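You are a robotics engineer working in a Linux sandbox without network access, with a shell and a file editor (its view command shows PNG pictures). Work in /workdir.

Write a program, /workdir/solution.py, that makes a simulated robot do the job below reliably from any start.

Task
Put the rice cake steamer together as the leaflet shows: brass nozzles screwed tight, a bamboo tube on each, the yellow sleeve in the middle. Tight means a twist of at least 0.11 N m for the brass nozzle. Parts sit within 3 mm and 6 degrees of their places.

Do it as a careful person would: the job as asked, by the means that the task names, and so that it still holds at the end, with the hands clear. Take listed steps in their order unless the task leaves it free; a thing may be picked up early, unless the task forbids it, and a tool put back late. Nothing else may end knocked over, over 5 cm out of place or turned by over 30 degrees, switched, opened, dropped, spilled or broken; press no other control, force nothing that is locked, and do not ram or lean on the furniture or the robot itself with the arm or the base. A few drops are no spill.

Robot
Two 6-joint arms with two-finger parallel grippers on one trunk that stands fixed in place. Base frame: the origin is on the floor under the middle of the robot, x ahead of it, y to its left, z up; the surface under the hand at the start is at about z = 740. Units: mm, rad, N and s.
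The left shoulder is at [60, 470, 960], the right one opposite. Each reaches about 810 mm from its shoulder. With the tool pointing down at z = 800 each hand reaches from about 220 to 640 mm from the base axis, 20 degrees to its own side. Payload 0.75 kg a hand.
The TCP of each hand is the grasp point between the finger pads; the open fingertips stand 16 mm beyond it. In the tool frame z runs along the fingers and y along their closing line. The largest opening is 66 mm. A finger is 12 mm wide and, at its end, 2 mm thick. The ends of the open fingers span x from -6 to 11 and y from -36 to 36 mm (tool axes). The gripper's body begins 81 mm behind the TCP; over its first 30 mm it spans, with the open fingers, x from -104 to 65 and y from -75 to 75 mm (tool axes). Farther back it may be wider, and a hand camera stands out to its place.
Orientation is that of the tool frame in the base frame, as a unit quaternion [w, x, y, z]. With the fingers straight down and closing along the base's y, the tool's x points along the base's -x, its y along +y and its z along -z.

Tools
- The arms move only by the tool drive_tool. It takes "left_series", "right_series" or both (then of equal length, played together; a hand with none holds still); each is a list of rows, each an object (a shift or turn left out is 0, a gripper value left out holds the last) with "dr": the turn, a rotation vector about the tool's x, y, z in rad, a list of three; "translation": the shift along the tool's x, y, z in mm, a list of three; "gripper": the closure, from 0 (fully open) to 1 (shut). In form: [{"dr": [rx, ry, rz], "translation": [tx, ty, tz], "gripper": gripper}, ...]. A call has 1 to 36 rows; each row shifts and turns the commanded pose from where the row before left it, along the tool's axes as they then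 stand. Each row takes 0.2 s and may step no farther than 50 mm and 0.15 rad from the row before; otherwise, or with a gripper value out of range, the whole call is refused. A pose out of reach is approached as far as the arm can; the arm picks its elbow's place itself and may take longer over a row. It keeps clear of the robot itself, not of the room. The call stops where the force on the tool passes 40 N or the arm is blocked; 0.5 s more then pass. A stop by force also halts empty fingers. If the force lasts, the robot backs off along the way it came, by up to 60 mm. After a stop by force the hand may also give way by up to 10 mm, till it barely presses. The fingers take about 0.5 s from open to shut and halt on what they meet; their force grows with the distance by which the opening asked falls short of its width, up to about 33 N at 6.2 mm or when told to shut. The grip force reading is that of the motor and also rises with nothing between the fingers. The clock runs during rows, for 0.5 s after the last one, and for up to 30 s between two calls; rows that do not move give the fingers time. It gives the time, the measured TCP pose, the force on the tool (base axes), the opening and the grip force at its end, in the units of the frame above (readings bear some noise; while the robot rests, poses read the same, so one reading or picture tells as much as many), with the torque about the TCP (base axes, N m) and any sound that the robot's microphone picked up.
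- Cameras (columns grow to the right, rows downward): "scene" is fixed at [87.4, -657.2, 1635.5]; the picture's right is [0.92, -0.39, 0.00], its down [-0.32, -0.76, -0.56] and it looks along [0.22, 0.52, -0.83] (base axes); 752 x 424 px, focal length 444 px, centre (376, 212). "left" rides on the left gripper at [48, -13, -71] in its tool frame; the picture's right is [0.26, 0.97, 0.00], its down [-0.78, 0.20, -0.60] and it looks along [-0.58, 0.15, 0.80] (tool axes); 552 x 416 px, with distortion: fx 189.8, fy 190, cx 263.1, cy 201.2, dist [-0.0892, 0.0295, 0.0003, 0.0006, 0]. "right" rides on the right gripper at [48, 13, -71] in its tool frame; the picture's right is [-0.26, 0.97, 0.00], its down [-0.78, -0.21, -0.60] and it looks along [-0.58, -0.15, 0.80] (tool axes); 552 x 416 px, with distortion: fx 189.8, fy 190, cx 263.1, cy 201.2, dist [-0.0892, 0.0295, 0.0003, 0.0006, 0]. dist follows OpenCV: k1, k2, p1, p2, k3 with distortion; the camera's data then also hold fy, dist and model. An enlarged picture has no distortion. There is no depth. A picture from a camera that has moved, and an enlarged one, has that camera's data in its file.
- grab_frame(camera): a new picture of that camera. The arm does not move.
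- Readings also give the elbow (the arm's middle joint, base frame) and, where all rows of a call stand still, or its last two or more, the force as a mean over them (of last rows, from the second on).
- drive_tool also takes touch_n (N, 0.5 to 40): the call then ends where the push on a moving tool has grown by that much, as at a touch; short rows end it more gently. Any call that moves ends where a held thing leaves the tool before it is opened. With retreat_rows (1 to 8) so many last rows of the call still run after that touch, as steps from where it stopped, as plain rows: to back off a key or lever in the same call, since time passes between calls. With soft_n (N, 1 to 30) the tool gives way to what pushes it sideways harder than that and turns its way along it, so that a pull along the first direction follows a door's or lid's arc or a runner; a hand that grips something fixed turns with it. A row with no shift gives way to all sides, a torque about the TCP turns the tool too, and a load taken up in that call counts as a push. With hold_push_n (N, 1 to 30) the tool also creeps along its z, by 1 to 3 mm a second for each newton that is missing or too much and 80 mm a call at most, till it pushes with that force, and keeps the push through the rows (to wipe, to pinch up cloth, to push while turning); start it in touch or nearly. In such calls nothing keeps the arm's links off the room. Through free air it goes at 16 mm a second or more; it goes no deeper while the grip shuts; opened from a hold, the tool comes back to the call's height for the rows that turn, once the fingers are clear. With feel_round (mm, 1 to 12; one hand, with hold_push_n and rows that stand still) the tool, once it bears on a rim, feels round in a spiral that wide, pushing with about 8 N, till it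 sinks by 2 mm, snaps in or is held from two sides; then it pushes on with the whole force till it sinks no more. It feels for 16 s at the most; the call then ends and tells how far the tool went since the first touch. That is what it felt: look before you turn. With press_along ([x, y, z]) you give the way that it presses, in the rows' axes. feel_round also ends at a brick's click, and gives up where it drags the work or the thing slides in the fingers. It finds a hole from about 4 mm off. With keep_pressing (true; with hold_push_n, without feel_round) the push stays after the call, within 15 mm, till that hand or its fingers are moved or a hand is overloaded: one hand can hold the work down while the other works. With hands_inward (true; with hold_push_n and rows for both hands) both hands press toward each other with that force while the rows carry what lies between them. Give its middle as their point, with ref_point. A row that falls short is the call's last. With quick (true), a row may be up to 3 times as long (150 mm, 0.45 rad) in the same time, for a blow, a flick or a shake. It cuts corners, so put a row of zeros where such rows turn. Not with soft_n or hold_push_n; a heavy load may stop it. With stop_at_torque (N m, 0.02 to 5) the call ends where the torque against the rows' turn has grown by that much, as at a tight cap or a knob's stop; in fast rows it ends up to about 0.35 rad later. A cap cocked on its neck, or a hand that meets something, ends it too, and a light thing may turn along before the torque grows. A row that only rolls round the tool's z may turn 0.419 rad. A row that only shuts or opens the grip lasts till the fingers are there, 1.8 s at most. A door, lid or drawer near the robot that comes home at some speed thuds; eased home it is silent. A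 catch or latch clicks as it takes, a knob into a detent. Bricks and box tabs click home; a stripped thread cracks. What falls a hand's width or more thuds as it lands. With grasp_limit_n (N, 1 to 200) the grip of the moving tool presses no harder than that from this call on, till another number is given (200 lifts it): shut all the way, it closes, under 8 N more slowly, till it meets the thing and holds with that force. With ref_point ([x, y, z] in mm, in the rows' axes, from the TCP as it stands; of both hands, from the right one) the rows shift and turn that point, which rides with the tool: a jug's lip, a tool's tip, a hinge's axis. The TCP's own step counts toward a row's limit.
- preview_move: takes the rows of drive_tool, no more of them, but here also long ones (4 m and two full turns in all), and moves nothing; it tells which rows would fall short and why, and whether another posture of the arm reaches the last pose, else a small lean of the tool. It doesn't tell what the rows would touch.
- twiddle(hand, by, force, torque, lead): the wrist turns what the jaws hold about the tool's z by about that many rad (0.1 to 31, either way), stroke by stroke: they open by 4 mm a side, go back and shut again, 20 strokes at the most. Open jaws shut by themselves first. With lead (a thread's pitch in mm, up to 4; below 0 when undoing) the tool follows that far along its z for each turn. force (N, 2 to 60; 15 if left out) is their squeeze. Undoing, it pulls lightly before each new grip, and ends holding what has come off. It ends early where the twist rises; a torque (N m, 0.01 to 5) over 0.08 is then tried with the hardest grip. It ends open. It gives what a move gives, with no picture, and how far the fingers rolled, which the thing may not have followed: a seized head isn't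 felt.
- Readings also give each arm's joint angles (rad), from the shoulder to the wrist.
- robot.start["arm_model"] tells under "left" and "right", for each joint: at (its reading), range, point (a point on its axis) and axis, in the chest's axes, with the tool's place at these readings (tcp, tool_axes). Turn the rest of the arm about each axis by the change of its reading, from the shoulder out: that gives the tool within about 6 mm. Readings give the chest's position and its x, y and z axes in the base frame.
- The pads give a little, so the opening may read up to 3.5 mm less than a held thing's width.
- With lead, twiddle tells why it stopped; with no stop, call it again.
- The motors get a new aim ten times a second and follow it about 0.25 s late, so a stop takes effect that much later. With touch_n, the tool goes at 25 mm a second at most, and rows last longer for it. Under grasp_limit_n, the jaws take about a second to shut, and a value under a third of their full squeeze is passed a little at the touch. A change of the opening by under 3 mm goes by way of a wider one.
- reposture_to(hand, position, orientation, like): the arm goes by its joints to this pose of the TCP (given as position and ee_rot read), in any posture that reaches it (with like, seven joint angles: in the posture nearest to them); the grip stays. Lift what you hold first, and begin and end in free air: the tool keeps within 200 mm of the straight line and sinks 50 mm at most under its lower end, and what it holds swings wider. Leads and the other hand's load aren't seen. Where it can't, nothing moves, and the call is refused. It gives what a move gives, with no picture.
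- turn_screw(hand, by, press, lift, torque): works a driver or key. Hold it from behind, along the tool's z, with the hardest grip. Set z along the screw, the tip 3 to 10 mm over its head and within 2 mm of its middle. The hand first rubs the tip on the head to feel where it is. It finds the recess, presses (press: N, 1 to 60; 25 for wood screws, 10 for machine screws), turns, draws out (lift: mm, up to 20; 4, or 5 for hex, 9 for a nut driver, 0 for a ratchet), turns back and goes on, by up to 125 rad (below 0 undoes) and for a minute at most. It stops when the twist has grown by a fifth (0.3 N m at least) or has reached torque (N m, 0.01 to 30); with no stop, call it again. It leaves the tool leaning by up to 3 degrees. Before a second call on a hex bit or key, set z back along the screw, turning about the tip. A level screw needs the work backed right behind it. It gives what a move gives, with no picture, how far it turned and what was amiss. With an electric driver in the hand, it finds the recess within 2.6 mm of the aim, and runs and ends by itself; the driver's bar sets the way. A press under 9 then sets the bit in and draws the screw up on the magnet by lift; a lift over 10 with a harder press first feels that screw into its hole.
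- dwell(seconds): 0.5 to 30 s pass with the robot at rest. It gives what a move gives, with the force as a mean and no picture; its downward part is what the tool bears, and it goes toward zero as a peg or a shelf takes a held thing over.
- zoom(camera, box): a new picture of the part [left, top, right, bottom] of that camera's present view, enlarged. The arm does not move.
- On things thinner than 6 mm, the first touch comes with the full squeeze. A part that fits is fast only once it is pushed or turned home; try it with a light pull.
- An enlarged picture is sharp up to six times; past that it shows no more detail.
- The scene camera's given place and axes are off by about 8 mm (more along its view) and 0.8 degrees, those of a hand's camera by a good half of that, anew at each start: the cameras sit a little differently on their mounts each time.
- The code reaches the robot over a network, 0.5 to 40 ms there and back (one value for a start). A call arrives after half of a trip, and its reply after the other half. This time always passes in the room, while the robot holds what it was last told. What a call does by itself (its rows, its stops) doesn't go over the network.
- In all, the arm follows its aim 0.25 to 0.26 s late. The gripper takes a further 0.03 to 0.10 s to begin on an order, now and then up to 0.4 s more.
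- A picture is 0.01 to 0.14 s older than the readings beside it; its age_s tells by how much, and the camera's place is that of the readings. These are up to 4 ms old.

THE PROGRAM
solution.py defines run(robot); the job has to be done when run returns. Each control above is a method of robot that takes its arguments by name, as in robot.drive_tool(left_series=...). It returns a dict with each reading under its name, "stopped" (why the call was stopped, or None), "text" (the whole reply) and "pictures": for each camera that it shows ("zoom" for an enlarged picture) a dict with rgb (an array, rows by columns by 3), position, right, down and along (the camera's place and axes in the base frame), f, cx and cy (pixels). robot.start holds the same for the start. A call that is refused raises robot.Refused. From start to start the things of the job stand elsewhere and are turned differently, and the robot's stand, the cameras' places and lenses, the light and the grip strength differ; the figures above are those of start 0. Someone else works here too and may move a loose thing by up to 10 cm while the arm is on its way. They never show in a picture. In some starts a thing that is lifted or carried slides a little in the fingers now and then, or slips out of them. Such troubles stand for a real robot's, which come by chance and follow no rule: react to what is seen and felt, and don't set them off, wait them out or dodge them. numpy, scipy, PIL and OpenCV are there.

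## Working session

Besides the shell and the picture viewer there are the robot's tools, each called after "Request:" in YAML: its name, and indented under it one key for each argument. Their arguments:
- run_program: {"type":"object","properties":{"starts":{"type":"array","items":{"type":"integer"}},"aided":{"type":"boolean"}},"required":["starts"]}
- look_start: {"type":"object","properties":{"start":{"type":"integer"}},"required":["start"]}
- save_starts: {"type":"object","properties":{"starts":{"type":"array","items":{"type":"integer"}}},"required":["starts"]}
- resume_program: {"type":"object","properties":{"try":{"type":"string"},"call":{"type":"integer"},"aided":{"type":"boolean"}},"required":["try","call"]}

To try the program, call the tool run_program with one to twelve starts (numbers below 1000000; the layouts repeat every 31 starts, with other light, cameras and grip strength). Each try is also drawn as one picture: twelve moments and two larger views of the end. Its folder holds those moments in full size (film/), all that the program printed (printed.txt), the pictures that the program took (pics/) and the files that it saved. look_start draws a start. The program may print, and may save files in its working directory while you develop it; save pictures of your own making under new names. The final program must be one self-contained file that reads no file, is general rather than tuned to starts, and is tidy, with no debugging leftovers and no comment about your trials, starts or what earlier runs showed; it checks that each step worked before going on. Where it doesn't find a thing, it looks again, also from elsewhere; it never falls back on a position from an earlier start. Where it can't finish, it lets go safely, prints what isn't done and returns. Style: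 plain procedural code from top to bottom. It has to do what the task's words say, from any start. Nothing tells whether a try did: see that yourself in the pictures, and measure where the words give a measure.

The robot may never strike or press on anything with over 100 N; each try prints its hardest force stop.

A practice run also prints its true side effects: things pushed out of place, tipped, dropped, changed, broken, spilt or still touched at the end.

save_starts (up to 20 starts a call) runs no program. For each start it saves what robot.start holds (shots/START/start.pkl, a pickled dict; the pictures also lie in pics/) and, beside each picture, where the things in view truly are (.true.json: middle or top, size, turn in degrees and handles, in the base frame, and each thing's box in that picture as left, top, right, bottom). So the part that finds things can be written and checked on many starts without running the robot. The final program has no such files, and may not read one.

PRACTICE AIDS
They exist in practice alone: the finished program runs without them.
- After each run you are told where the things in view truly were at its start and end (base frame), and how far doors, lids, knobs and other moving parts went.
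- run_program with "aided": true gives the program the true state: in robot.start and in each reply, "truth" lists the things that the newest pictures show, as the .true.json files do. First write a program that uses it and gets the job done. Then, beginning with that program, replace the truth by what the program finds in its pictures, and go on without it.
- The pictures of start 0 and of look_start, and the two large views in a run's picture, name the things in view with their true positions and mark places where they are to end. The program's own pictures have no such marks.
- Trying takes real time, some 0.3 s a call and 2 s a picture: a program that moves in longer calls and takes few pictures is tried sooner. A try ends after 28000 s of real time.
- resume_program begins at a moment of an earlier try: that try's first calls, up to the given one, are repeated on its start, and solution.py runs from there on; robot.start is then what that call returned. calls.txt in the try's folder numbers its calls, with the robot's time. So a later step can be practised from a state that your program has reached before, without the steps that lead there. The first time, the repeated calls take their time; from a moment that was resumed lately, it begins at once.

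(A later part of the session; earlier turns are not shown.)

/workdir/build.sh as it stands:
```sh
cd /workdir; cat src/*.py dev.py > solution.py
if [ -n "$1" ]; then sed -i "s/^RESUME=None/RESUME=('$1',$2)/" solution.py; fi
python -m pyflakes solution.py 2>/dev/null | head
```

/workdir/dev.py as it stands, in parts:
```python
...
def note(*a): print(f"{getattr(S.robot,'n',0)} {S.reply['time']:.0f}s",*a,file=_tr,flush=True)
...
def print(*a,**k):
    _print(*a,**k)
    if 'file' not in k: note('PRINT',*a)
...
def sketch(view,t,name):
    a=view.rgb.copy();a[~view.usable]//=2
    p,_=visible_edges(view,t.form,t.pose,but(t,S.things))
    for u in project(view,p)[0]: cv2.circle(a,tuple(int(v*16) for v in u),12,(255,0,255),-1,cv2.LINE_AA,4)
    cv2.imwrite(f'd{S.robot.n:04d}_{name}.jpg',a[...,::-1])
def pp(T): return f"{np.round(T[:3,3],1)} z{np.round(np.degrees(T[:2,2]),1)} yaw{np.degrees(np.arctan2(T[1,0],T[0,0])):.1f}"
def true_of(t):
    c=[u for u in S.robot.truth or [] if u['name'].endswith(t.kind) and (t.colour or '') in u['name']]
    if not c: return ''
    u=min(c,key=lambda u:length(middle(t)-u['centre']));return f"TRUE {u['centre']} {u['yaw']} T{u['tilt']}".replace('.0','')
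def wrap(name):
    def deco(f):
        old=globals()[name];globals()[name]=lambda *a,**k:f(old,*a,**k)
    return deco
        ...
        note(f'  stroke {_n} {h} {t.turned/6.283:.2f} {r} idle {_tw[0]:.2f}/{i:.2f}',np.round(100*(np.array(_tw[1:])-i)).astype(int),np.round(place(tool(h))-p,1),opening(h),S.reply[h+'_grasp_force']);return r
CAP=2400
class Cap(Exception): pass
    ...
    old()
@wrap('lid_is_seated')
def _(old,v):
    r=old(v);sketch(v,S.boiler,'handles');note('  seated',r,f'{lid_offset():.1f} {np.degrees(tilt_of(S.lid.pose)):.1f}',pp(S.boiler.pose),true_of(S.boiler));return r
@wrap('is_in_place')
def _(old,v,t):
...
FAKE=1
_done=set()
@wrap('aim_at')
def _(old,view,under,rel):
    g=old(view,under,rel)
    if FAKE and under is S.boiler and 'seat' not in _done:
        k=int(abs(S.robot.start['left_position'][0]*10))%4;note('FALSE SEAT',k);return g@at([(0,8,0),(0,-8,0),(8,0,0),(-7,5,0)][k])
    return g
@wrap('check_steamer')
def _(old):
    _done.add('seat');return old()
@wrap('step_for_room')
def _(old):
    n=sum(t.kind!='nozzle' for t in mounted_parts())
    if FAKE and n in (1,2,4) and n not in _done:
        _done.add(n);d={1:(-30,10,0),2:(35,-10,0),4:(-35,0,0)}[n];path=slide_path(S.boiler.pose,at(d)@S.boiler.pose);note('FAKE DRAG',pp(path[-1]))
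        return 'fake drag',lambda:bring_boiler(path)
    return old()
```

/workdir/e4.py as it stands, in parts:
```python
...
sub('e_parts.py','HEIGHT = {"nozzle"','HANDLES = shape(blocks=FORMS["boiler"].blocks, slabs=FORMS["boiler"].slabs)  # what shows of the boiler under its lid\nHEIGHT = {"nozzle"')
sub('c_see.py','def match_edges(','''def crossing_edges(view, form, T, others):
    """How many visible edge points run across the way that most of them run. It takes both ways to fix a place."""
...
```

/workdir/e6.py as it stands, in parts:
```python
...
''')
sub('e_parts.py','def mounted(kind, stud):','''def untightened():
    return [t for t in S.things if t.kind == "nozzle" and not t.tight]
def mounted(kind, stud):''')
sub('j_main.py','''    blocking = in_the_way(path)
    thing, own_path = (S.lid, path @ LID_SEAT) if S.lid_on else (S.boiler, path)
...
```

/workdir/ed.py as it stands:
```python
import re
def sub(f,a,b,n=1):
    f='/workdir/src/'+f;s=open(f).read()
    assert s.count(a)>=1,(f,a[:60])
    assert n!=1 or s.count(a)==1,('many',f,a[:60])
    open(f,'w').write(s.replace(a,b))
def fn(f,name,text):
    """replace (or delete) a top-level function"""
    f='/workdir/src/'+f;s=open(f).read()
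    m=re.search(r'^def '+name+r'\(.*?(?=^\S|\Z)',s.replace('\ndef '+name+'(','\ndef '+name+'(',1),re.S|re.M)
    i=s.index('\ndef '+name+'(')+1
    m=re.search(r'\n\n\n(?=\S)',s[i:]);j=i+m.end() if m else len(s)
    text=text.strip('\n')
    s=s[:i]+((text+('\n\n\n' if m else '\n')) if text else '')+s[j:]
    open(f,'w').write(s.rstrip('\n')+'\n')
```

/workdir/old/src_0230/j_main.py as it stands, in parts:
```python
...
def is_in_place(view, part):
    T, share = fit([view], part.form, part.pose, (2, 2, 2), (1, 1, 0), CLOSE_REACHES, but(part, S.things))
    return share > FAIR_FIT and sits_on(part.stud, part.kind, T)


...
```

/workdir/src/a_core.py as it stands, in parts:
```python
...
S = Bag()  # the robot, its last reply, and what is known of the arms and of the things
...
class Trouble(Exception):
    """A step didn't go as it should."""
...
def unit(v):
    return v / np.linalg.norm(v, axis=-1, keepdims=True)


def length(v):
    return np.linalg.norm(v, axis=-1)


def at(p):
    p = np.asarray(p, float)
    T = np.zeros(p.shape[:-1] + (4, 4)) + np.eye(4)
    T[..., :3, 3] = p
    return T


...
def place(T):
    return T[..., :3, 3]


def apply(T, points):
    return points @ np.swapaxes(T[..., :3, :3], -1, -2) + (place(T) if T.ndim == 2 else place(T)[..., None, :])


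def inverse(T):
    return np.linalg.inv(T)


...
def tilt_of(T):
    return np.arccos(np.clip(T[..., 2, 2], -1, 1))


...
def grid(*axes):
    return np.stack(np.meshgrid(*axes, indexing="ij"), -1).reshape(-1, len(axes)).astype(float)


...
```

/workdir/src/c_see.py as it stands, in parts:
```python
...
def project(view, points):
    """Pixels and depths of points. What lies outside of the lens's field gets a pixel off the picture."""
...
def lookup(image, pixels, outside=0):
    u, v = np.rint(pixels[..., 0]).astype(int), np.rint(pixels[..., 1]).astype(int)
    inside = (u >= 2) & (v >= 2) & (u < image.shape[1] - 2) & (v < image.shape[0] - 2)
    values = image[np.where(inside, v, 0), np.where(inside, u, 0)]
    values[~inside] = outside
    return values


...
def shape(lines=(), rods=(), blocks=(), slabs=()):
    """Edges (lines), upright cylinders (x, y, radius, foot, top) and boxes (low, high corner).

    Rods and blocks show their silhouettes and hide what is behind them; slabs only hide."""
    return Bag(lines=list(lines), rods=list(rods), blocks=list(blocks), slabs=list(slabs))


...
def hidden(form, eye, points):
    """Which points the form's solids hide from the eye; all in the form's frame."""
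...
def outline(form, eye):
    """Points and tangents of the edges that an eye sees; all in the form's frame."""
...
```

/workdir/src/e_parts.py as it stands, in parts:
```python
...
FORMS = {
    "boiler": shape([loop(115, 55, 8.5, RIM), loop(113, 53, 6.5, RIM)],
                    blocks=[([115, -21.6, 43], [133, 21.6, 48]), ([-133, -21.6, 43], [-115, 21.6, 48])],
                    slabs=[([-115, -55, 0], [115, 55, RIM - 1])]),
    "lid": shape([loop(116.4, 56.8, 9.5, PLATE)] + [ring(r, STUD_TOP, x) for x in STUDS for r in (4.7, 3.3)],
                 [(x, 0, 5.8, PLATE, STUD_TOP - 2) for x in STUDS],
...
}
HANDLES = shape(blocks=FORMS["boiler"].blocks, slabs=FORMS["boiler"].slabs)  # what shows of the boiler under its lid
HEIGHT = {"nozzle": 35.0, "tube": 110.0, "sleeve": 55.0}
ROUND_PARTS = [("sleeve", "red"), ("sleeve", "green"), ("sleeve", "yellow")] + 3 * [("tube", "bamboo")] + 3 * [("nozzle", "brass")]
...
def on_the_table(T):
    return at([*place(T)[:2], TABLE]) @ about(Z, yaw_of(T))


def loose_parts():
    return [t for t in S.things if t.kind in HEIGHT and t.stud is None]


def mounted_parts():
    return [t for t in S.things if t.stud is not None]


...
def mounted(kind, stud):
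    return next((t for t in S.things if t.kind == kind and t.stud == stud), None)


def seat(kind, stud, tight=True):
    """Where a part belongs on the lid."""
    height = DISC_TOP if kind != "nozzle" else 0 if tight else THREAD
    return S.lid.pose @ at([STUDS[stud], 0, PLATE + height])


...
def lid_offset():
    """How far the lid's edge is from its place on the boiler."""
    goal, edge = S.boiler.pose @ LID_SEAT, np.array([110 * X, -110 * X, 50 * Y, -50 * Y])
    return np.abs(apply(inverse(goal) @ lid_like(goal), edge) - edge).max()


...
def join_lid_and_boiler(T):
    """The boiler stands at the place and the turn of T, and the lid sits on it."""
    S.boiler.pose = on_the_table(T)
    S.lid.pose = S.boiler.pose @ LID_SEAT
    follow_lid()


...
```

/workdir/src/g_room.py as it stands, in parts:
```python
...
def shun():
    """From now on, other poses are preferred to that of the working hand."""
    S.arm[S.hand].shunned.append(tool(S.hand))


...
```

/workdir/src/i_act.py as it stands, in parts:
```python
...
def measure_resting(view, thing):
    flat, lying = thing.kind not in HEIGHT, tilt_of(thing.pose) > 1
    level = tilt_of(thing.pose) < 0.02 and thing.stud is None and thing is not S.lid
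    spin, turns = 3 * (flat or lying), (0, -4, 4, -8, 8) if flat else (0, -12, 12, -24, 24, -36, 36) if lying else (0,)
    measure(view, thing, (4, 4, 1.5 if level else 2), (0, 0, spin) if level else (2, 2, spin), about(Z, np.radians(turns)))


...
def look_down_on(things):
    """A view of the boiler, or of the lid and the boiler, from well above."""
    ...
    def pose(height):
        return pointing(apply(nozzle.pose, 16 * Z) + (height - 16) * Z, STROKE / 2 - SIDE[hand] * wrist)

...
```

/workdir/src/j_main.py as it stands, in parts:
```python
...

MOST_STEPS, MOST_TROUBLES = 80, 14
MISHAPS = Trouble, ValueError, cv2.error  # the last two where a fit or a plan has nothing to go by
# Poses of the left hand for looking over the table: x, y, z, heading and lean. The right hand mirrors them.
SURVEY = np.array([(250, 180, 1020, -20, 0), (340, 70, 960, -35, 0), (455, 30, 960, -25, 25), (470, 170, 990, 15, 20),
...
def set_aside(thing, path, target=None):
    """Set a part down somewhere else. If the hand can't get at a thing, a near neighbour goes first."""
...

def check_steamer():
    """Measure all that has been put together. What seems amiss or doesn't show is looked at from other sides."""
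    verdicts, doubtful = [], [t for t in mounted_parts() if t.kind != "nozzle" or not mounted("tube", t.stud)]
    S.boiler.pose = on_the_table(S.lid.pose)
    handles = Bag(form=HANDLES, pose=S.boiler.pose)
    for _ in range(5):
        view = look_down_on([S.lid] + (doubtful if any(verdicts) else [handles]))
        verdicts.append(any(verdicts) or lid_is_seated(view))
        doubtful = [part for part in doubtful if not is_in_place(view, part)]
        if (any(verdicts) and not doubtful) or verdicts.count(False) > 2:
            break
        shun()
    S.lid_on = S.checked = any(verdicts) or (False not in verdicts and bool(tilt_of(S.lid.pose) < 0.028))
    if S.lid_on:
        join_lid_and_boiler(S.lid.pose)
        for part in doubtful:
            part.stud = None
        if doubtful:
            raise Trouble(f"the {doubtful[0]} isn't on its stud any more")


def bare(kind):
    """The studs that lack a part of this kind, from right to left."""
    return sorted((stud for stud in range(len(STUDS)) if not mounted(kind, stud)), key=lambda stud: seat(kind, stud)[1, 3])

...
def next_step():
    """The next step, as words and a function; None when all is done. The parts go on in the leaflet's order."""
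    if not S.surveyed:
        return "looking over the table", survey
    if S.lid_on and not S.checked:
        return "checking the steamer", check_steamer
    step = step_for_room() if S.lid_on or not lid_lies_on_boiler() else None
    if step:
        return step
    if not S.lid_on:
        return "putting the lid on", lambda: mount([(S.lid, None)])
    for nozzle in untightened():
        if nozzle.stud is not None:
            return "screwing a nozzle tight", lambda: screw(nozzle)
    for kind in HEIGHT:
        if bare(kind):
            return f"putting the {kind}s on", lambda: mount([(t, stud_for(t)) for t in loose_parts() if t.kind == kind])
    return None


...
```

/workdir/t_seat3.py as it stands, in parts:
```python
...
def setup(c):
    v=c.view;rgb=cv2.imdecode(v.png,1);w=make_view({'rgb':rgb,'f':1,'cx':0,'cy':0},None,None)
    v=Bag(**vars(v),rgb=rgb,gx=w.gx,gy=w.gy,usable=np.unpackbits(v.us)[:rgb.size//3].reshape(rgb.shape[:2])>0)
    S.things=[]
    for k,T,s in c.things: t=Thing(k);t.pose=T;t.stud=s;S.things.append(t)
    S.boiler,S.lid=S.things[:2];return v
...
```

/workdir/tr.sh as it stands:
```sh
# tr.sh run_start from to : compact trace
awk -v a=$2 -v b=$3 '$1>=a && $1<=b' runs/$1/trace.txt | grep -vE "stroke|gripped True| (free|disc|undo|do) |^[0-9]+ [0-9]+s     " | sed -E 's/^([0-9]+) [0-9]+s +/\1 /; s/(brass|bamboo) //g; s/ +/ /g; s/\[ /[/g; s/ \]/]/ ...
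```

```bash
cd /workdir; python - <<'EOF'
from ed import *
fn('c_see.py','visible_edges','''
def unhidden(view, points, others):
    """Which points the view shows, past the fingers and the other things."""
    shown = lookup(view.usable, project(view, points)[0], False)
    for other in others:
        back = inverse(other.pose)
        shown &= ~hidden(other.form, apply(back, place(view.camera)), apply(back, points))
    return shown


def visible_edges(view, form, T, others):
    edges = outline(form, apply(inverse(T), place(view.camera)))
    points, tangents = apply(T, edges[:, :3]), edges[:, 3:] @ T[:3, :3].T
    shown = unhidden(view, points, others)
    return points[shown], tangents[shown]
''')
sub('e_parts.py','''HANDLES = shape(blocks=FORMS["boiler"].blocks, slabs=FORMS["boiler"].slabs)  # what shows of the boiler under its lid
''','''# What shows of the boiler under its lid: its dark handles, short of their bevels.
HANDLES = shape(blocks=[([115, -21.4, 44], [131.8, 21.4, 48]), ([-131.8, -21.4, 44], [-115, 21.4, 48])],
                slabs=FORMS["boiler"].slabs)
''')
fn('j_main.py','lid_is_seated','''
def sight_boiler(view):
    """Where the boiler stands under the lid, by where its handles stand out best, and how far the lid is off its seat.

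    Unless one place is clearly the best, the boiler is taken to be right under the lid."""
    guess = on_the_table(S.lid.pose)
    points, tangents = visible_edges(view, HANDLES, guess, ())
    centres = apply(guess, np.mean(HANDLES.blocks, 1))
    outward, across = points - centres[length(points[:, None] - centres).argmin(1)], np.arange(-13, 14)
    normals = unit(np.cross(tangents, points - place(view.camera)))
    normals *= np.sign((normals * outward).sum(1, keepdims=True))
    shifts = grid(across, across, [0]) @ guess[:3, :3].T
    probes = points + shifts[:, None] + np.multiply.outer((-1.2, 1.2), normals)[:, None]
    light = np.log(cv2.GaussianBlur(view.rgb.mean(2, dtype=np.float32), (0, 0), 1) + 10)
    inner, outer = lookup(light, project(view, probes)[0])
    shown = unhidden(view, probes.reshape(-1, 3), [S.lid] + mounted_parts()).reshape(probes.shape[:3]).all(0)
    scores = ((outer - inner).clip(-0.3, 0.7) * shown).sum(1)
    best = shifts[scores.argmax()]
    clear = scores.max() > scores[length(shifts - best) > 4].max() + 2
    S.boiler.pose = at(best * clear) @ guess
    return Bag(clear=clear, pose=S.boiler.pose, offset=lid_offset())
''')
fn('j_main.py','check_steamer','''
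def check_steamer():
    """Measure all that has been put together. What seems amiss or doesn't show is looked at from other sides."""
    doubtful = [t for t in mounted_parts() if t.kind != "nozzle" or not mounted("tube", t.stud)]
    handles, sightings, seated = Bag(form=HANDLES, pose=on_the_table(S.lid.pose)), [], False
    for _ in range(5):
        view = look_down_on([S.lid] + (doubtful if seated else [handles]))
        measure_resting(view, S.lid)
        sightings.append(sight_boiler(view))
        best = min(sightings, key=lambda sighting: (not sighting.clear, sighting.offset))
        seated = best.clear and best.offset < SEATED
        doubtful = [part for part in doubtful if not is_in_place(view, part)]
        if seated and not doubtful:
            break
        shun()
    S.boiler.pose = best.pose
    S.lid_on = S.checked = bool(best.offset < SEATED)
    if S.lid_on:
        join_lid_and_boiler(S.lid.pose)
    for part in doubtful:
        part.stud = None
    if doubtful:
        raise Trouble(f"the {doubtful[0]} isn't on its stud any more")
''')
sub('j_main.py','MOST_STEPS, MOST_TROUBLES = 80, 14\n','MOST_STEPS, MOST_TROUBLES = 80, 14\nSEATED = 4.5  # a lid is either home, or off by more than this with its skirt on or outside of the rim\n')
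sub('j_main.py','''    if not S.lid_on:
        return "putting the lid on"''','''    if not S.lid_on:
        for part in mounted_parts():
            if part.kind != "nozzle":
                return "clearing the way to the lid", lambda: set_aside(part, S.boiler.pose[None])
        return "putting the lid on"''')
s=open('dev.py').read()
i=s.index("@wrap('lid_is_seated')");j=s.index("@wrap('is_in_place')")
s=s[:i]+'''@wrap('sight_boiler')
def _(old,v):
    r=old(v);sketch(v,S.boiler,'handles');note('  seated',r.clear,f'{r.offset:.1f} {np.degrees(tilt_of(S.lid.pose)):.1f}',pp(S.boiler.pose),true_of(S.boiler));return r
'''+s[j:]
open('dev.py','w').write(s)
EOF
cat > t_seat5.py <<'EOF'
exec(open('t_seat3.py').read().split("\nif __name__")[0].split("def handle_scan")[0])
E=[];t0=time.time()
for c in A:
    v=setup(c);r=sight_boiler(v);E.append([r.clear,r.offset,abs(c.true).max()>3])
    if r.clear and (r.offset<SEATED)==E[-1][2] or not r.clear and r.offset>SEATED: print(c.run,c.n,c.true.round(),r.clear,r.offset)
E=np.array(E,float);print(len(E),E[:,0].sum(),time.time()-t0)
for f in (0,1): print(f,np.percentile(E[(E[:,0]==1)&(E[:,2]==f),1],(0,10,50,90,97,100)))
EOF
python t_seat5.py
```

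```text
027_start6 132 [0. 5. 5.] False 7.317602077786232
028_start44 1106 [-0. -0.  0.] True 5.000538316800588
030_start40 741 [-7.  1.  0.] False 5.277723108987448
030_start40 905 [-5. -0.  0.] False 8.22783322251916
164 126.0 17.456603288650513
0 [0.36 1.   1.39 2.69 3.23 5.  ]
1 [ 7.    7.    7.03  8.    8.96 13.  ]
```

```bash
cd /workdir; python - <<'EOF'
s=open('dev.py').read()
i=s.index("FAKE=1")
s=s[:i]+'''FAKE=1
_done=set()
def _seed(): return int(abs(S.robot.start['pictures']['scene']['position'][0]*1000))
@wrap('aim_at')
def _(old,view,under,rel):
    g=old(view,under,rel)
    if FAKE and under is S.boiler and 'seat' not in _done:
        k=_seed()%4;note('FALSE SEAT',k,'late',_seed()//4%2);return g@at([(0,8,0),(-8,0,0),(8,0,0),(-7,5,0)][k])
    return g
@wrap('check_steamer')
def _(old):
    _done.add('seat')
    if FAKE and _seed()%4 in (1,2) and _seed()//4%2 and loose_parts() and 'late' not in _done:
        join_lid_and_boiler(S.lid.pose);S.checked=True;return
    _done.add('late');return old()
'''
s=s.replace('CAP=2400','CAP=3200')
open('dev.py','w').write(s)
EOF
sh build.sh
```

```text
(no output)
```

Request:
run_program:
  starts: [33,35,38,40,64,67]
  aided: true

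```text
start 33: the program ran to its end; ended at 1223 s after 947 calls; force stops 0; side effects: none; picture: runs/031_start33/film.png
truly, at the start (base frame, mm): steamer boiler middle [451.0, 20.0, 772.0], turned -32.0 degrees; steamer lid middle [485.0, 368.0, 764.0], turned -87.0 degrees; bamboo tube middle [307.0, -293.0, 805.0], turned -106.0 degrees; red rattan sleeve middle [316.0, -223.0, 777.0], turned -105.0 degrees; bamboo tube middle [476.0, -253.0, 805.0], turned -54.0 degrees; yellow rattan sleeve middle [373.0, -407.0, 767.0], turned 173.0 degrees; bamboo tube middle [359.0, -148.0, 805.0], turned -47.0 degrees; green rattan sleeve middle [555.0, -220.0, 767.0], turned 2.0 degrees; brass nozzle middle [273.0, 273.0, 757.0], turned -99.0 degrees; brass nozzle middle [332.0, 418.0, 767.0], turned -165.0 degrees; brass nozzle middle [586.0, 182.0, 757.0], turned -76.0 degrees; nozzle board middle [445.0, 366.0, 756.0], turned -87.0 degrees; tube board middle [403.0, -242.0, 756.0], turned -90.0 degrees
truly, at the end (base frame, mm): steamer boiler middle [377.0, 21.0, 772.0], turned -88.0 degrees; steamer lid middle [376.0, 21.0, 811.0], turned -88.0 degrees; bamboo tube middle [378.0, -48.0, 875.0], turned -126.0 degrees; red rattan sleeve middle [374.0, 91.0, 848.0], turned -44.0 degrees; bamboo tube middle [374.0, 92.0, 875.0], turned -97.0 degrees; yellow rattan sleeve middle [375.0, 21.0, 848.0], turned -107.0 degrees; bamboo tube middle [375.0, 21.0, 875.0], turned -75.0 degrees; green rattan sleeve middle [379.0, -49.0, 848.0], turned 172.0 degrees; brass nozzle middle [376.0, 21.0, 826.0], turned -69.0 degrees; brass nozzle middle [374.0, 91.0, 826.0], turned 141.0 degrees; brass nozzle middle [378.0, -48.0, 826.0], turned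 -106.0 degrees; nozzle board middle [445.0, 366.0, 756.0], turned -87.0 degrees; tube board middle [403.0, -242.0, 756.0], turned -90.0 degrees; red tea towel middle [452.0, -746.0, 762.0]
The steamer is put together.
time 1222 cpu 80 MB 246

start 35: the program ran to its end; ended at 1173 s after 883 calls; force stops 0; side effects: none; picture: runs/031_start35/film.png
truly, at the start (base frame, mm): steamer boiler middle [567.0, 34.0, 772.0], turned -179.0 degrees; steamer lid middle [547.0, 293.0, 764.0], turned -84.0 degrees; bamboo tube middle [676.0, -218.0, 795.0], turned 32.0 degrees; red rattan sleeve middle [442.0, -94.0, 767.0], turned 139.0 degrees; bamboo tube middle [480.0, -314.0, 805.0], turned -79.0 degrees; yellow rattan sleeve middle [379.0, -270.0, 767.0], turned 83.0 degrees; bamboo tube middle [463.0, -166.0, 795.0], turned 15.0 degrees; green rattan sleeve middle [493.0, -439.0, 767.0], turned 95.0 degrees; brass nozzle middle [398.0, 306.0, 767.0], turned -178.0 degrees; brass nozzle middle [401.0, 425.0, 764.0], turned 128.0 degrees; brass nozzle middle [378.0, 137.0, 762.0], turned -132.0 degrees; tube board middle [510.0, -305.0, 756.0], turned -90.0 degrees; nozzle board middle [507.0, 289.0, 756.0], turned -84.0 degrees
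truly, at the end (base frame, mm): steamer boiler middle [419.0, -23.0, 772.0], turned 99.0 degrees; steamer lid middle [419.0, -23.0, 811.0], turned -82.0 degrees; bamboo tube middle [430.0, -93.0, 875.0], turned 131.0 degrees; red rattan sleeve middle [410.0, 45.0, 848.0], turned 162.0 degrees; bamboo tube middle [419.0, -22.0, 875.0], turned -81.0 degrees; yellow rattan sleeve middle [419.0, -22.0, 848.0], turned 133.0 degrees; bamboo tube middle [410.0, 46.0, 875.0], turned -1.0 degrees; green rattan sleeve middle [429.0, -94.0, 848.0], turned 105.0 degrees; brass nozzle middle [430.0, -92.0, 826.0], turned 43.0 degrees; brass nozzle middle [419.0, -23.0, 826.0], turned -6.0 degrees; brass nozzle middle [409.0, 46.0, 826.0], turned -114.0 degrees; nozzle board middle [508.0, 289.0, 756.0], turned -84.0 degrees; tube board middle [510.0, -305.0, 756.0], turned -90.0 degrees
The steamer is put together.
time 1173 cpu 79 MB 246

start 38: the program ran to its end; ended at 1201 s after 895 calls; force stops 0; side effects: none; picture: runs/031_start38/film.png
truly, at the start (base frame, mm): steamer boiler middle [594.0, 137.0, 772.0], turned -91.0 degrees; steamer lid middle [517.0, 443.0, 764.0], turned -84.0 degrees; bamboo tube middle [313.0, -108.0, 795.0], turned -149.0 degrees; red rattan sleeve middle [418.0, -12.0, 767.0], turned -121.0 degrees; bamboo tube middle [377.0, -123.0, 805.0], turned -10.0 degrees; yellow rattan sleeve middle [352.0, 161.0, 767.0], turned 69.0 degrees; bamboo tube middle [510.0, -323.0, 795.0], turned -148.0 degrees; green rattan sleeve middle [421.0, -202.0, 777.0], turned -116.0 degrees; brass nozzle middle [342.0, 541.0, 767.0], turned 129.0 degrees; brass nozzle middle [329.0, 247.0, 757.0], turned -171.0 degrees; brass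 nozzle middle [393.0, 456.0, 767.0], turned 131.0 degrees; tube board middle [444.0, -141.0, 756.0], turned -89.0 degrees; nozzle board middle [478.0, 439.0, 756.0], turned -84.0 degrees
truly, at the end (base frame, mm): steamer boiler middle [446.0, 155.0, 772.0], turned -90.0 degrees; steamer lid middle [446.0, 154.0, 811.0], turned -90.0 degrees; bamboo tube middle [447.0, 225.0, 875.0], turned -51.0 degrees; red rattan sleeve middle [446.0, 225.0, 848.0], turned 169.0 degrees; bamboo tube middle [446.0, 154.0, 875.0], turned 109.0 degrees; yellow rattan sleeve middle [446.0, 155.0, 848.0], turned -23.0 degrees; bamboo tube middle [446.0, 85.0, 875.0], turned -48.0 degrees; green rattan sleeve middle [446.0, 85.0, 848.0], turned -61.0 degrees; brass nozzle middle [447.0, 224.0, 826.0], turned 83.0 degrees; brass nozzle middle [446.0, 84.0, 826.0], turned -172.0 degrees; brass nozzle middle [446.0, 154.0, 826.0], turned 73.0 degrees; nozzle board middle [478.0, 439.0, 756.0], turned -84.0 degrees; red tea towel middle [502.0, -646.0, 762.0]
While putting the sleeves on: the yellow sleeve isn't seen where it should be.
The steamer is put together.
time 1201 cpu 95 MB 258

start 40: the program ran to its end; ended at 1312 s after 1002 calls; force stops 0; side effects: none; picture: runs/031_start40/film.png
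truly, at the start (base frame, mm): steamer boiler middle [571.0, 13.0, 772.0], turned -98.0 degrees; steamer lid middle [525.0, 338.0, 764.0], turned -91.0 degrees; bamboo tube middle [401.0, -326.0, 805.0], turned -19.0 degrees; red rattan sleeve middle [601.0, -278.0, 767.0], turned -54.0 degrees; bamboo tube middle [413.0, -158.0, 805.0], turned -169.0 degrees; yellow rattan sleeve middle [333.0, -103.0, 759.0], turned -151.0 degrees; bamboo tube middle [461.0, -242.0, 805.0], turned -4.0 degrees; green rattan sleeve middle [424.0, -99.0, 767.0], turned 77.0 degrees; brass nozzle middle [323.0, 376.0, 757.0], turned 81.0 degrees; brass nozzle middle [416.0, 157.0, 757.0], turned -32.0 degrees; brass nozzle middle [337.0, 228.0, 757.0], turned -5.0 degrees; tube board middle [460.0, -255.0, 756.0], turned -90.0 degrees; nozzle board middle [485.0, 339.0, 756.0], turned -91.0 degrees
truly, at the end (base frame, mm): steamer boiler middle [383.0, 24.0, 772.0], turned -89.0 degrees; steamer lid middle [383.0, 25.0, 811.0], turned -89.0 degrees; bamboo tube middle [385.0, -45.0, 875.0], turned -9.0 degrees; red rattan sleeve middle [382.0, 94.0, 848.0], turned -36.0 degrees; bamboo tube middle [382.0, 94.0, 875.0], turned 122.0 degrees; yellow rattan sleeve middle [382.0, 25.0, 848.0], turned 61.0 degrees; bamboo tube middle [383.0, 25.0, 875.0], turned -3.0 degrees; green rattan sleeve middle [385.0, -44.0, 848.0], turned -164.0 degrees; brass nozzle middle [382.0, 95.0, 826.0], turned 35.0 degrees; brass nozzle middle [383.0, 25.0, 826.0], turned -32.0 degrees; brass nozzle middle [384.0, -45.0, 826.0], turned -65.0 degrees; nozzle board middle [485.0, 339.0, 756.0], turned -91.0 degrees; tube board middle [460.0, -255.0, 756.0], turned -90.0 degrees
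While making room round the boiler: the brass nozzle isn't seen where it should be.
The steamer is put together.
time 1312 cpu 98 MB 257

start 64: the program ran to its end; ended at 1036 s after 783 calls; force stops 0; side effects: none; picture: runs/031_start64/film.png
truly, at the start (base frame, mm): steamer boiler middle [451.0, 20.0, 772.0], turned -32.0 degrees; steamer lid middle [485.0, 368.0, 764.0], turned -87.0 degrees; bamboo tube middle [307.0, -293.0, 805.0], turned -106.0 degrees; red rattan sleeve middle [316.0, -223.0, 777.0], turned -105.0 degrees; bamboo tube middle [476.0, -253.0, 805.0], turned -54.0 degrees; yellow rattan sleeve middle [373.0, -407.0, 767.0], turned 173.0 degrees; bamboo tube middle [359.0, -148.0, 805.0], turned -47.0 degrees; green rattan sleeve middle [555.0, -220.0, 767.0], turned 2.0 degrees; brass nozzle middle [273.0, 273.0, 757.0], turned -99.0 degrees; brass nozzle middle [332.0, 418.0, 767.0], turned -165.0 degrees; brass nozzle middle [586.0, 182.0, 757.0], turned -76.0 degrees; tube board middle [403.0, -242.0, 756.0], turned -90.0 degrees
truly, at the end (base frame, mm): steamer boiler middle [381.0, 23.0, 772.0], turned -91.0 degrees; steamer lid middle [381.0, 23.0, 811.0], turned -91.0 degrees; bamboo tube middle [379.0, -47.0, 875.0], turned -128.0 degrees; red rattan sleeve middle [381.0, 92.0, 848.0], turned -35.0 degrees; bamboo tube middle [380.0, 23.0, 875.0], turned -58.0 degrees; yellow rattan sleeve middle [380.0, 24.0, 848.0], turned -106.0 degrees; bamboo tube middle [381.0, 92.0, 875.0], turned -125.0 degrees; green rattan sleeve middle [380.0, -48.0, 848.0], turned 172.0 degrees; brass nozzle middle [381.0, 23.0, 826.0], turned -70.0 degrees; brass nozzle middle [382.0, 93.0, 826.0], turned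 156.0 degrees; brass nozzle middle [380.0, -47.0, 826.0], turned -117.0 degrees; nozzle board middle [445.0, 366.0, 756.0], turned -87.0 degrees; tube board middle [403.0, -242.0, 756.0], turned -90.0 degrees
The steamer is put together.
time 1036 cpu 76 MB 251

start 67: the program ran to its end; ended at 1203 s after 910 calls; force stops 0; side effects: none; picture: runs/031_start67/film.png
truly, at the start (base frame, mm): steamer boiler middle [568.0, 14.0, 772.0], turned -88.0 degrees; steamer lid middle [516.0, 410.0, 764.0], turned -90.0 degrees; bamboo tube middle [450.0, 28.0, 795.0], turned 175.0 degrees; red rattan sleeve middle [435.0, -445.0, 759.0], turned 173.0 degrees; bamboo tube middle [325.0, -100.0, 795.0], turned -109.0 degrees; yellow rattan sleeve middle [337.0, -293.0, 767.0], turned 0.0 degrees; bamboo tube middle [371.0, -172.0, 805.0], turned -170.0 degrees; green rattan sleeve middle [453.0, -298.0, 777.0], turned 76.0 degrees; brass nozzle middle [313.0, 243.0, 762.0], turned 77.0 degrees; brass nozzle middle [347.0, 509.0, 757.0], turned -134.0 degrees; brass nozzle middle [392.0, 50.0, 757.0], turned 42.0 degrees; tube board middle [466.0, -273.0, 756.0], turned -89.0 degrees; nozzle board middle [471.0, 349.0, 756.0], turned -97.0 degrees
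truly, at the end (base frame, mm): steamer boiler middle [401.0, 27.0, 772.0], turned -81.0 degrees; steamer lid middle [401.0, 27.0, 811.0], turned -81.0 degrees; bamboo tube middle [390.0, 97.0, 875.0], turned 128.0 degrees; red rattan sleeve middle [390.0, 98.0, 848.0], turned 25.0 degrees; bamboo tube middle [412.0, -42.0, 875.0], turned -148.0 degrees; yellow rattan sleeve middle [400.0, 28.0, 848.0], turned 50.0 degrees; bamboo tube middle [401.0, 28.0, 875.0], turned 158.0 degrees; green rattan sleeve middle [412.0, -42.0, 848.0], turned 76.0 degrees; brass nozzle middle [390.0, 96.0, 826.0], turned -6.0 degrees; brass nozzle middle [401.0, 27.0, 826.0], turned 167.0 degrees; brass nozzle middle [411.0, -42.0, 826.0], turned 143.0 degrees; nozzle board middle [471.0, 349.0, 756.0], turned -97.0 degrees; tube board middle [466.0, -273.0, 756.0], turned -89.0 degrees
The steamer is put together.
time 1203 cpu 92 MB 246
```

```bash
cd /workdir; for s in 33 35 38 40 64 67; do echo == $s; grep "seated\|FALSE SEAT\|PRINT\|EVENT\|clearing" runs/031_start$s/trace.txt | cut -c1-130 | head -20; done
```

```text
== 33
94 168s FALSE SEAT 0 late 1
205 270s   seated True 8.0 1.0 [385.7  18.3 740. ] z[0. 0.] yaw91.7 TRUE [386, 20, 772] -88 T0
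208 274s   seated True 8.0 0.5 [385.7  20.2 740. ] z[0. 0.] yaw91.9 TRUE [386, 20, 772] -88 T0
212 283s   seated False 1.4 1.1 [377.9  18.9 740. ] z[0. 0.] yaw91.2 TRUE [386, 20, 772] -88 T0
216 296s   seated False 1.1 0.3 [376.8  17.6 740. ] z[0. 0.] yaw91.7 TRUE [386, 20, 772] -88 T0
219 300s   seated True 8.0 0.7 [384.1  19.5 740. ] z[0. 0.] yaw91.6 TRUE [386, 20, 772] -88 T0
262 362s   seated True 7.6 1.8 [384.8  18.1 740. ] z[0. 0.] yaw91.7 TRUE [383, 17, 772] -88 T0
266 372s   seated False 7.6 1.9 [383.8  20.9 740. ] z[0. 0.] yaw91.8 TRUE [383, 17, 772] -88 T0
269 378s   seated True 8.9 2.3 [383.2  16.3 740. ] z[0. 0.] yaw92.0 TRUE [383, 17, 772] -88 T0
272 384s   seated False 6.6 2.0 [384.9  21.1 740. ] z[0. 0.] yaw91.8 TRUE [383, 17, 772] -88 T0
276 394s   seated False 6.0 1.6 [384.3  20.8 740. ] z[0. 0.] yaw91.6 TRUE [383, 17, 772] -88 T0
311 444s   seated True 1.4 1.0 [384.3  17.4 740. ] z[0. 0.] yaw91.9 TRUE [384, 18, 772] -88 T0
937 1196s   seated False 0.9 0.4 [376.1  21.6 740. ] z[0. 0.] yaw91.5 TRUE [377, 21, 772] -88 T0
942 1208s   seated False 0.3 0.3 [376.   21.1 740. ] z[0. 0.] yaw91.8 TRUE [377, 21, 772] -88 T0
946 1218s   seated True 1.0 0.5 [377.6  21.6 740. ] z[0. 0.] yaw91.6 TRUE [377, 21, 772] -88 T0
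947 1222s PRINT The steamer is put together.
947 1222s PRINT time 1222 cpu 80 MB 246
== 35
157 255s FALSE SEAT 0 late 1
184 284s   seated True 7.0 1.1 [424.4 -26.8 740. ] z[0. 0.] yaw99.7 TRUE [425, -25, 772] 99 T0
189 295s   seated True 7.0 1.1 [425.  -26.1 740. ] z[0. 0.] yaw99.3 TRUE [425, -25, 772] 99 T0
192 299s   seated True 7.0 0.7 [424.9 -25.6 740. ] z[0. 0.] yaw99.4 TRUE [425, -25, 772] 99 T0
196 309s   seated True 7.0 0.5 [424.7 -26.4 740. ] z[0. 0.] yaw99.6 TRUE [425, -25, 772] 99 T0
200 319s   seated True 7.0 0.5 [425.4 -27.7 740. ] z[0. 0.] yaw99.2 TRUE [425, -25, 772] 99 T0
236 365s   seated True 2.0 0.1 [423.9 -26.4 740. ] z[0. 0.] yaw99.5 TRUE [425, -26, 772] 99 T0
882 1168s   seated True 1.0 0.1 [416.8 -25.2 740. ] z[0. 0.] yaw98.5 TRUE [419, -23, 772] 99 T0
883 1173s PRINT The steamer is put together.
883 1173s PRINT time 1173 cpu 79 MB 246
== 38
91 157s FALSE SEAT 0 late 0
112 182s   seated True 8.0 0.3 [446.3 155.1 740. ] z[0. 0.] yaw90.4 TRUE [446, 155, 772] -90 T0
115 188s   seated False 1.5 1.3 [439.3 153.4 740. ] z[0. 0.] yaw90.5 TRUE [446, 155, 772] -90 T0
118 193s   seated True 8.0 0.2 [447.1 157.4 740. ] z[0. 0.] yaw90.5 TRUE [446, 155, 772] -90 T0
121 201s   seated True 7.0 0.3 [446.3 155.2 740. ] z[0. 0.] yaw90.5 TRUE [446, 155, 772] -90 T0
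125 211s   seated True 7.0 0.3 [445.7 153.8 740. ] z[0. 0.] yaw90.4 TRUE [446, 155, 772] -90 T0
161 259s   seated True 1.9 0.5 [445.2 156.1 740. ] z[0. 0.] yaw90.9 TRUE [445, 156, 772] -89 T0
715 922s PRINT While putting the sleeves on: the yellow sleeve isn't seen where it should be.
782 1019s   seated False 0.4 0.1 [446.4 154.3 740. ] z[0. 0.] yaw89.9 TRUE [446, 155, 772] -90 T0
785 1028s   seated True 2.1 0.5 [447.2 154.2 740. ] z[0. 0.] yaw89.8 TRUE [446, 155, 772] -90 T0
894 1195s   seated True 1.9 0.3 [447.2 153.9 740. ] z[0. 0.] yaw89.8 TRUE [446, 155, 772] -90 T0
895 1201s PRINT The steamer is put together.
895 1201s PRINT time 1201 cpu 95 MB 258
== 40
118 209s PRINT While making room round the boiler: the brass nozzle isn't seen where it should be.
247 403s FALSE SEAT 0 late 1
268 427s   seated True 8.0 0.4 [382.9  23.7 740. ] z[0. 0.] yaw91.2 TRUE [382, 23, 772] -89 T0
271 432s   seated True 7.0 0.5 [382.4  23.7 740. ] z[0. 0.] yaw91.0 TRUE [382, 23, 772] -89 T0
276 443s   seated True 8.0 0.3 [382.7  22.4 740. ] z[0. 0.] yaw91.5 TRUE [382, 23, 772] -89 T0
280 453s   seated True 8.0 0.4 [382.1  23.7 740. ] z[0. 0.] yaw91.2 TRUE [382, 23, 772] -89 T0
284 462s   seated True 8.0 0.3 [384.3  22.4 740. ] z[0. 0.] yaw91.4 TRUE [382, 23, 772] -89 T0
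324 520s   seated True 1.7 0.5 [382.4  23.6 740. ] z[0. 0.] yaw91.1 TRUE [382, 24, 772] -89 T0
1001 1306s   seated True 1.2 0.1 [383.9  23.2 740. ] z[0. 0.] yaw91.1 TRUE [383, 24, 772] -89 T0
1002 1312s PRINT The steamer is put together.
1002 1312s PRINT time 1312 cpu 98 MB 257
== 64
93 166s FALSE SEAT 0 late 1
114 194s   seated True 7.0 0.3 [382.7  21.4 740. ] z[0. 0.] yaw89.4 TRUE [383, 20, 772] -91 T0
119 204s   seated True 8.0 0.8 [383.7  20.  740. ] z[0. 0.] yaw89.5 TRUE [383, 20, 772] -91 T0
122 209s   seated True 8.0 0.5 [383.6  20.1 740. ] z[0. 0.] yaw89.6 TRUE [383, 20, 772] -91 T0
125 213s   seated True 8.0 0.4 [384.9  21.9 740. ] z[0. 0.] yaw89.5 TRUE [383, 20, 772] -91 T0
129 224s   seated False 1.4 0.4 [375.3  20.6 740. ] z[0. 0.] yaw89.3 TRUE [383, 20, 772] -91 T0
162 276s   seated False 2.3 0.8 [382.7  21.1 740. ] z[0. 0.] yaw89.7 TRUE [383, 21, 772] -90 T0
165 280s   seated True 1.8 0.7 [382.9  20.9 740. ] z[0. 0.] yaw89.7 TRUE [383, 21, 772] -90 T0
782 1030s   seated True 2.0 0.5 [383.1  24.1 740. ] z[0. 0.] yaw89.0 TRUE [381, 23, 772] -91 T0
783 1036s PRINT The steamer is put together.
783 1036s PRINT time 1036 cpu 76 MB 251
== 67
147 232s FALSE SEAT 0 late 0
168 255s   seated True 7.0 1.2 [398.   27.7 740. ] z[0. 0.] yaw100.2 TRUE [399, 26, 772] -80 T0
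173 266s   seated True 8.0 0.2 [398.1  26.4 740. ] z[0. 0.] yaw100.4 TRUE [399, 26, 772] -80 T0
176 270s   seated True 8.0 0.8 [398.4  27.  740. ] z[0. 0.] yaw100.4 TRUE [399, 26, 772] -80 T0
180 280s   seated True 8.0 1.2 [399.   26.8 740. ] z[0. 0.] yaw100.4 TRUE [399, 26, 772] -80 T0
183 288s   seated False 1.0 0.5 [391.7  25.9 740. ] z[0. 0.] yaw100.4 TRUE [399, 26, 772] -80 T0
226 349s   seated True 7.9 3.1 [395.2  27.7 740. ] z[0. 0.] yaw99.9 TRUE [398, 25, 772] -79 T0
229 355s   seated True 8.3 3.9 [401.3  27.  740. ] z[0. 0.] yaw99.7 TRUE [398, 25, 772] -79 T0
234 366s   seated True 8.1 3.8 [397.9  26.1 740. ] z[0. 0.] yaw99.9 TRUE [398, 25, 772] -79 T0
238 376s   seated True 8.5 3.4 [395.9  26.7 740. ] z[0. 0.] yaw99.9 TRUE [398, 25, 772] -79 T0
241 384s   seated True 7.8 4.0 [399.   26.1 740. ] z[0. 0.] yaw99.9 TRUE [398, 25, 772] -79 T0
284 444s   seated True 1.0 0.2 [398.6  28.  740. ] z[0. 0.] yaw100.5 TRUE [399, 26, 772] -80 T0
909 1198s   seated True 1.7 0.8 [399.9  28.3 740. ] z[0. 0.] yaw98.9 TRUE [401, 27, 772] -81 T0
910 1203s PRINT The steamer is put together.
910 1203s PRINT time 1203 cpu 92 MB 246
```

```bash
cd /workdir; sh tr.sh 031_start67 183 284 | grep -v "seated\|^2[234][0-9] meas lid.*TRUE.*T[34]"; echo; sh tr.sh 031_start33 219 262
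```

```text
183 meas lid [391.7 25.9 797.6] z[0.4 0.2] yaw100 d [0.5 0.6 -0.1] 0.75 TRUE [392,25,811] -80 T0
183 STEP lid on 
183 grasp right lid lean 0 cost 0.0 [391.7 25.9 797.6] z[0.4 0.2] yaw100 to [398. 27.7 797.] yaw100
188 meas lid [390. 24.2 797.4] z[0.3 -0.5] yaw100 d [-1.7 -1.7 -0.3] 0.75 TRUE [392,25,811] -80 T0
197 meas boiler [398.2 24.4 740.2] yaw100 d [0.2 -3.2 0.2] 0.54 TRUE [398,25,772] -79 T0
201 meas lid [396.5 22.7 820.6] z[1. 0.6] yaw100 d [-1.4 -0.9 -1.3] 0.67 TRUE [398,24,835] -80 T1
220 lowered 0.1 in 17 at entry 0.3 end 1.0 [-3.7,-6.0,13.7]
222 STEP checking the steamer lid 1.2
241 STEP lid on 
241 grasp right lid lean 0 cost 0.3 [400.8 27.4 801.4] z[-4. -0.2] yaw99 to [399. 26.1 797.] yaw99
259 meas boiler [396.6 25.3 740.3] yaw101 d [-2.4 -0.8 0.3] 0.76 TRUE [398,25,772] -79 T0
263 meas lid [396.1 25.2 818.8] z[0.6 0.] yaw100 d [-0.9 -0.5 -0.8] 0.70 TRUE [397,26,834] -80 T0
278 lowered -1.0 in 15 at entry 0.7 end 1.1 [-5.1,-7.1,10.0]
280 STEP checking the steamer lid 1.3
284 meas lid [399.6 28.2 796.5] z[0.2 0.1] yaw100 d [1.6 1.4 0.3] 0.63 TRUE [399,27,811] -80 T0
284 STEP nozzles on lid 0.0
284 grasp left nozzle lean 20 cost 1.9 [375.7 329.6 750.] yaw-160 to [412.3 -40.7 813.5] yaw-90

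219 meas lid [376.1 18.2 796.3] z[-0.7 0.2] yaw91 d [-0.6 0.7 0.2] 0.74 TRUE [378,19,811] -88 T0
219 seated True 8.0 0.7 [384.1 19.5 740.] yaw91 TRUE [386,20,772] -88 T0
219 STEP lid on 
219 grasp right lid lean 0 cost 0.1 [376.1 18.2 796.3] z[-0.7 0.2] yaw91 to [385.7 20.2 797.] yaw91
224 meas lid [377.4 17.8 795.9] z[-0.4 0.1] yaw91 d [1.3 -0.4 -0.4] 0.72 TRUE [378,19,811] -88 T0
235 meas boiler [385.2 18.7 740.3] yaw91 d [-0.6 -1.5 0.3] 0.64 TRUE [383,17,772] -88 T0
240 meas lid [388.2 22.3 828.5] z[0.1 -0.6] yaw91 d [0. 0.3 -1.] 0.70 TRUE [388,23,845] -88 T1
256 lowered 2.1 in 13 at entry 0.9 end 1.2 [-6.3,-9.6,11.1]
258 STEP checking the steamer lid 2.5
262 meas lid [383.7 21. 801.1] z[-0.2 -1.8] yaw91 d [-0.5 1.5 1.8] 0.73 TRUE [384,20,816] -88 T2
262 seated True 7.6 1.8 [384.8 18.1 740.] yaw91 TRUE [383,17,772] -88 T0
```

```bash
cd /workdir; python - <<'EOF'
s=open('dev.py').read()
s=s.replace("def _seed(): return int(abs(S.robot.start['pictures']['scene']['position'][0]*1000))","def _seed(): return 5+int(abs(S.robot.start['left_position'][1]*10))%2")
open('dev.py','w').write(s)
EOF
sh build.sh
```

```text
(no output)
```

Request:
run_program:
  starts: [64,62]
  aided: true

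```text
start 64: the program ran to its end; ended at 1594 s after 1154 calls; force stops 0; side effects: none; picture: runs/032_start64/film.png
truly, at the start (base frame, mm): steamer boiler middle [451.0, 20.0, 772.0], turned -32.0 degrees; steamer lid middle [485.0, 368.0, 764.0], turned -87.0 degrees; bamboo tube middle [307.0, -293.0, 805.0], turned -106.0 degrees; red rattan sleeve middle [316.0, -223.0, 777.0], turned -105.0 degrees; bamboo tube middle [476.0, -253.0, 805.0], turned -54.0 degrees; yellow rattan sleeve middle [373.0, -407.0, 767.0], turned 173.0 degrees; bamboo tube middle [359.0, -148.0, 805.0], turned -47.0 degrees; green rattan sleeve middle [555.0, -220.0, 767.0], turned 2.0 degrees; brass nozzle middle [273.0, 273.0, 757.0], turned -99.0 degrees; brass nozzle middle [332.0, 418.0, 767.0], turned -165.0 degrees; brass nozzle middle [586.0, 182.0, 757.0], turned -76.0 degrees; tube board middle [403.0, -242.0, 756.0], turned -90.0 degrees
truly, at the end (base frame, mm): steamer boiler middle [377.0, 31.0, 772.0], turned -90.0 degrees; steamer lid middle [376.0, 32.0, 811.0], turned -90.0 degrees; bamboo tube middle [376.0, 102.0, 875.0], turned -94.0 degrees; red rattan sleeve middle [375.0, 101.0, 848.0], turned -30.0 degrees; bamboo tube middle [375.0, 32.0, 875.0], turned 1.0 degrees; yellow rattan sleeve middle [374.0, 32.0, 848.0], turned -110.0 degrees; bamboo tube middle [376.0, -38.0, 875.0], turned 34.0 degrees; green rattan sleeve middle [376.0, -39.0, 848.0], turned 38.0 degrees; brass nozzle middle [376.0, -38.0, 826.0], turned -48.0 degrees; brass nozzle middle [376.0, 32.0, 826.0], turned 138.0 degrees; brass nozzle middle [376.0, 102.0, 826.0], turned -94.0 degrees; nozzle board middle [445.0, 366.0, 756.0], turned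 -87.0 degrees; tube board middle [403.0, -242.0, 756.0], turned -90.0 degrees; red tea towel middle [452.0, -746.0, 762.0]
The steamer is put together.
time 1594 cpu 145 MB 253

start 62: the program ran to its end; ended at 1635 s after 1224 calls; force stops 0; side effects: none; picture: runs/032_start62/film.png
truly, at the start (base frame, mm): steamer boiler middle [482.0, -120.0, 772.0], turned -92.0 degrees; steamer lid middle [468.0, 168.0, 764.0], turned -91.0 degrees; bamboo tube middle [584.0, -67.0, 795.0], turned -109.0 degrees; red rattan sleeve middle [263.0, -497.0, 767.0], turned 151.0 degrees; bamboo tube middle [255.0, -321.0, 795.0], turned 163.0 degrees; yellow rattan sleeve middle [347.0, -390.0, 777.0], turned 43.0 degrees; bamboo tube middle [352.0, -229.0, 795.0], turned 83.0 degrees; green rattan sleeve middle [360.0, -456.0, 777.0], turned -171.0 degrees; brass nozzle middle [332.0, 350.0, 757.0], turned 132.0 degrees; brass nozzle middle [313.0, 54.0, 767.0], turned -86.0 degrees; brass nozzle middle [323.0, 243.0, 767.0], turned -180.0 degrees; nozzle board middle [428.0, 168.0, 756.0], turned -91.0 degrees; tube board middle [391.0, -428.0, 756.0], turned -86.0 degrees; steamer leaflet middle [745.0, -75.0, 873.0], turned -91.0 degrees
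truly, at the end (base frame, mm): steamer boiler middle [383.0, -82.0, 772.0], turned -8.0 degrees; steamer lid middle [384.0, -82.0, 811.0], turned 172.0 degrees; bamboo tube middle [383.0, -81.0, 875.0], turned -99.0 degrees; red rattan sleeve middle [316.0, -73.0, 848.0], turned -125.0 degrees; bamboo tube middle [315.0, -73.0, 875.0], turned 131.0 degrees; yellow rattan sleeve middle [383.0, -80.0, 848.0], turned 7.0 degrees; bamboo tube middle [453.0, -91.0, 875.0], turned 142.0 degrees; green rattan sleeve middle [453.0, -91.0, 848.0], turned -162.0 degrees; brass nozzle middle [315.0, -72.0, 826.0], turned 37.0 degrees; brass nozzle middle [453.0, -92.0, 826.0], turned -108.0 degrees; brass nozzle middle [384.0, -82.0, 826.0], turned 81.0 degrees; tube board middle [391.0, -428.0, 756.0], turned -86.0 degrees
The steamer is put together.
time 1635 cpu 136 MB 247
```

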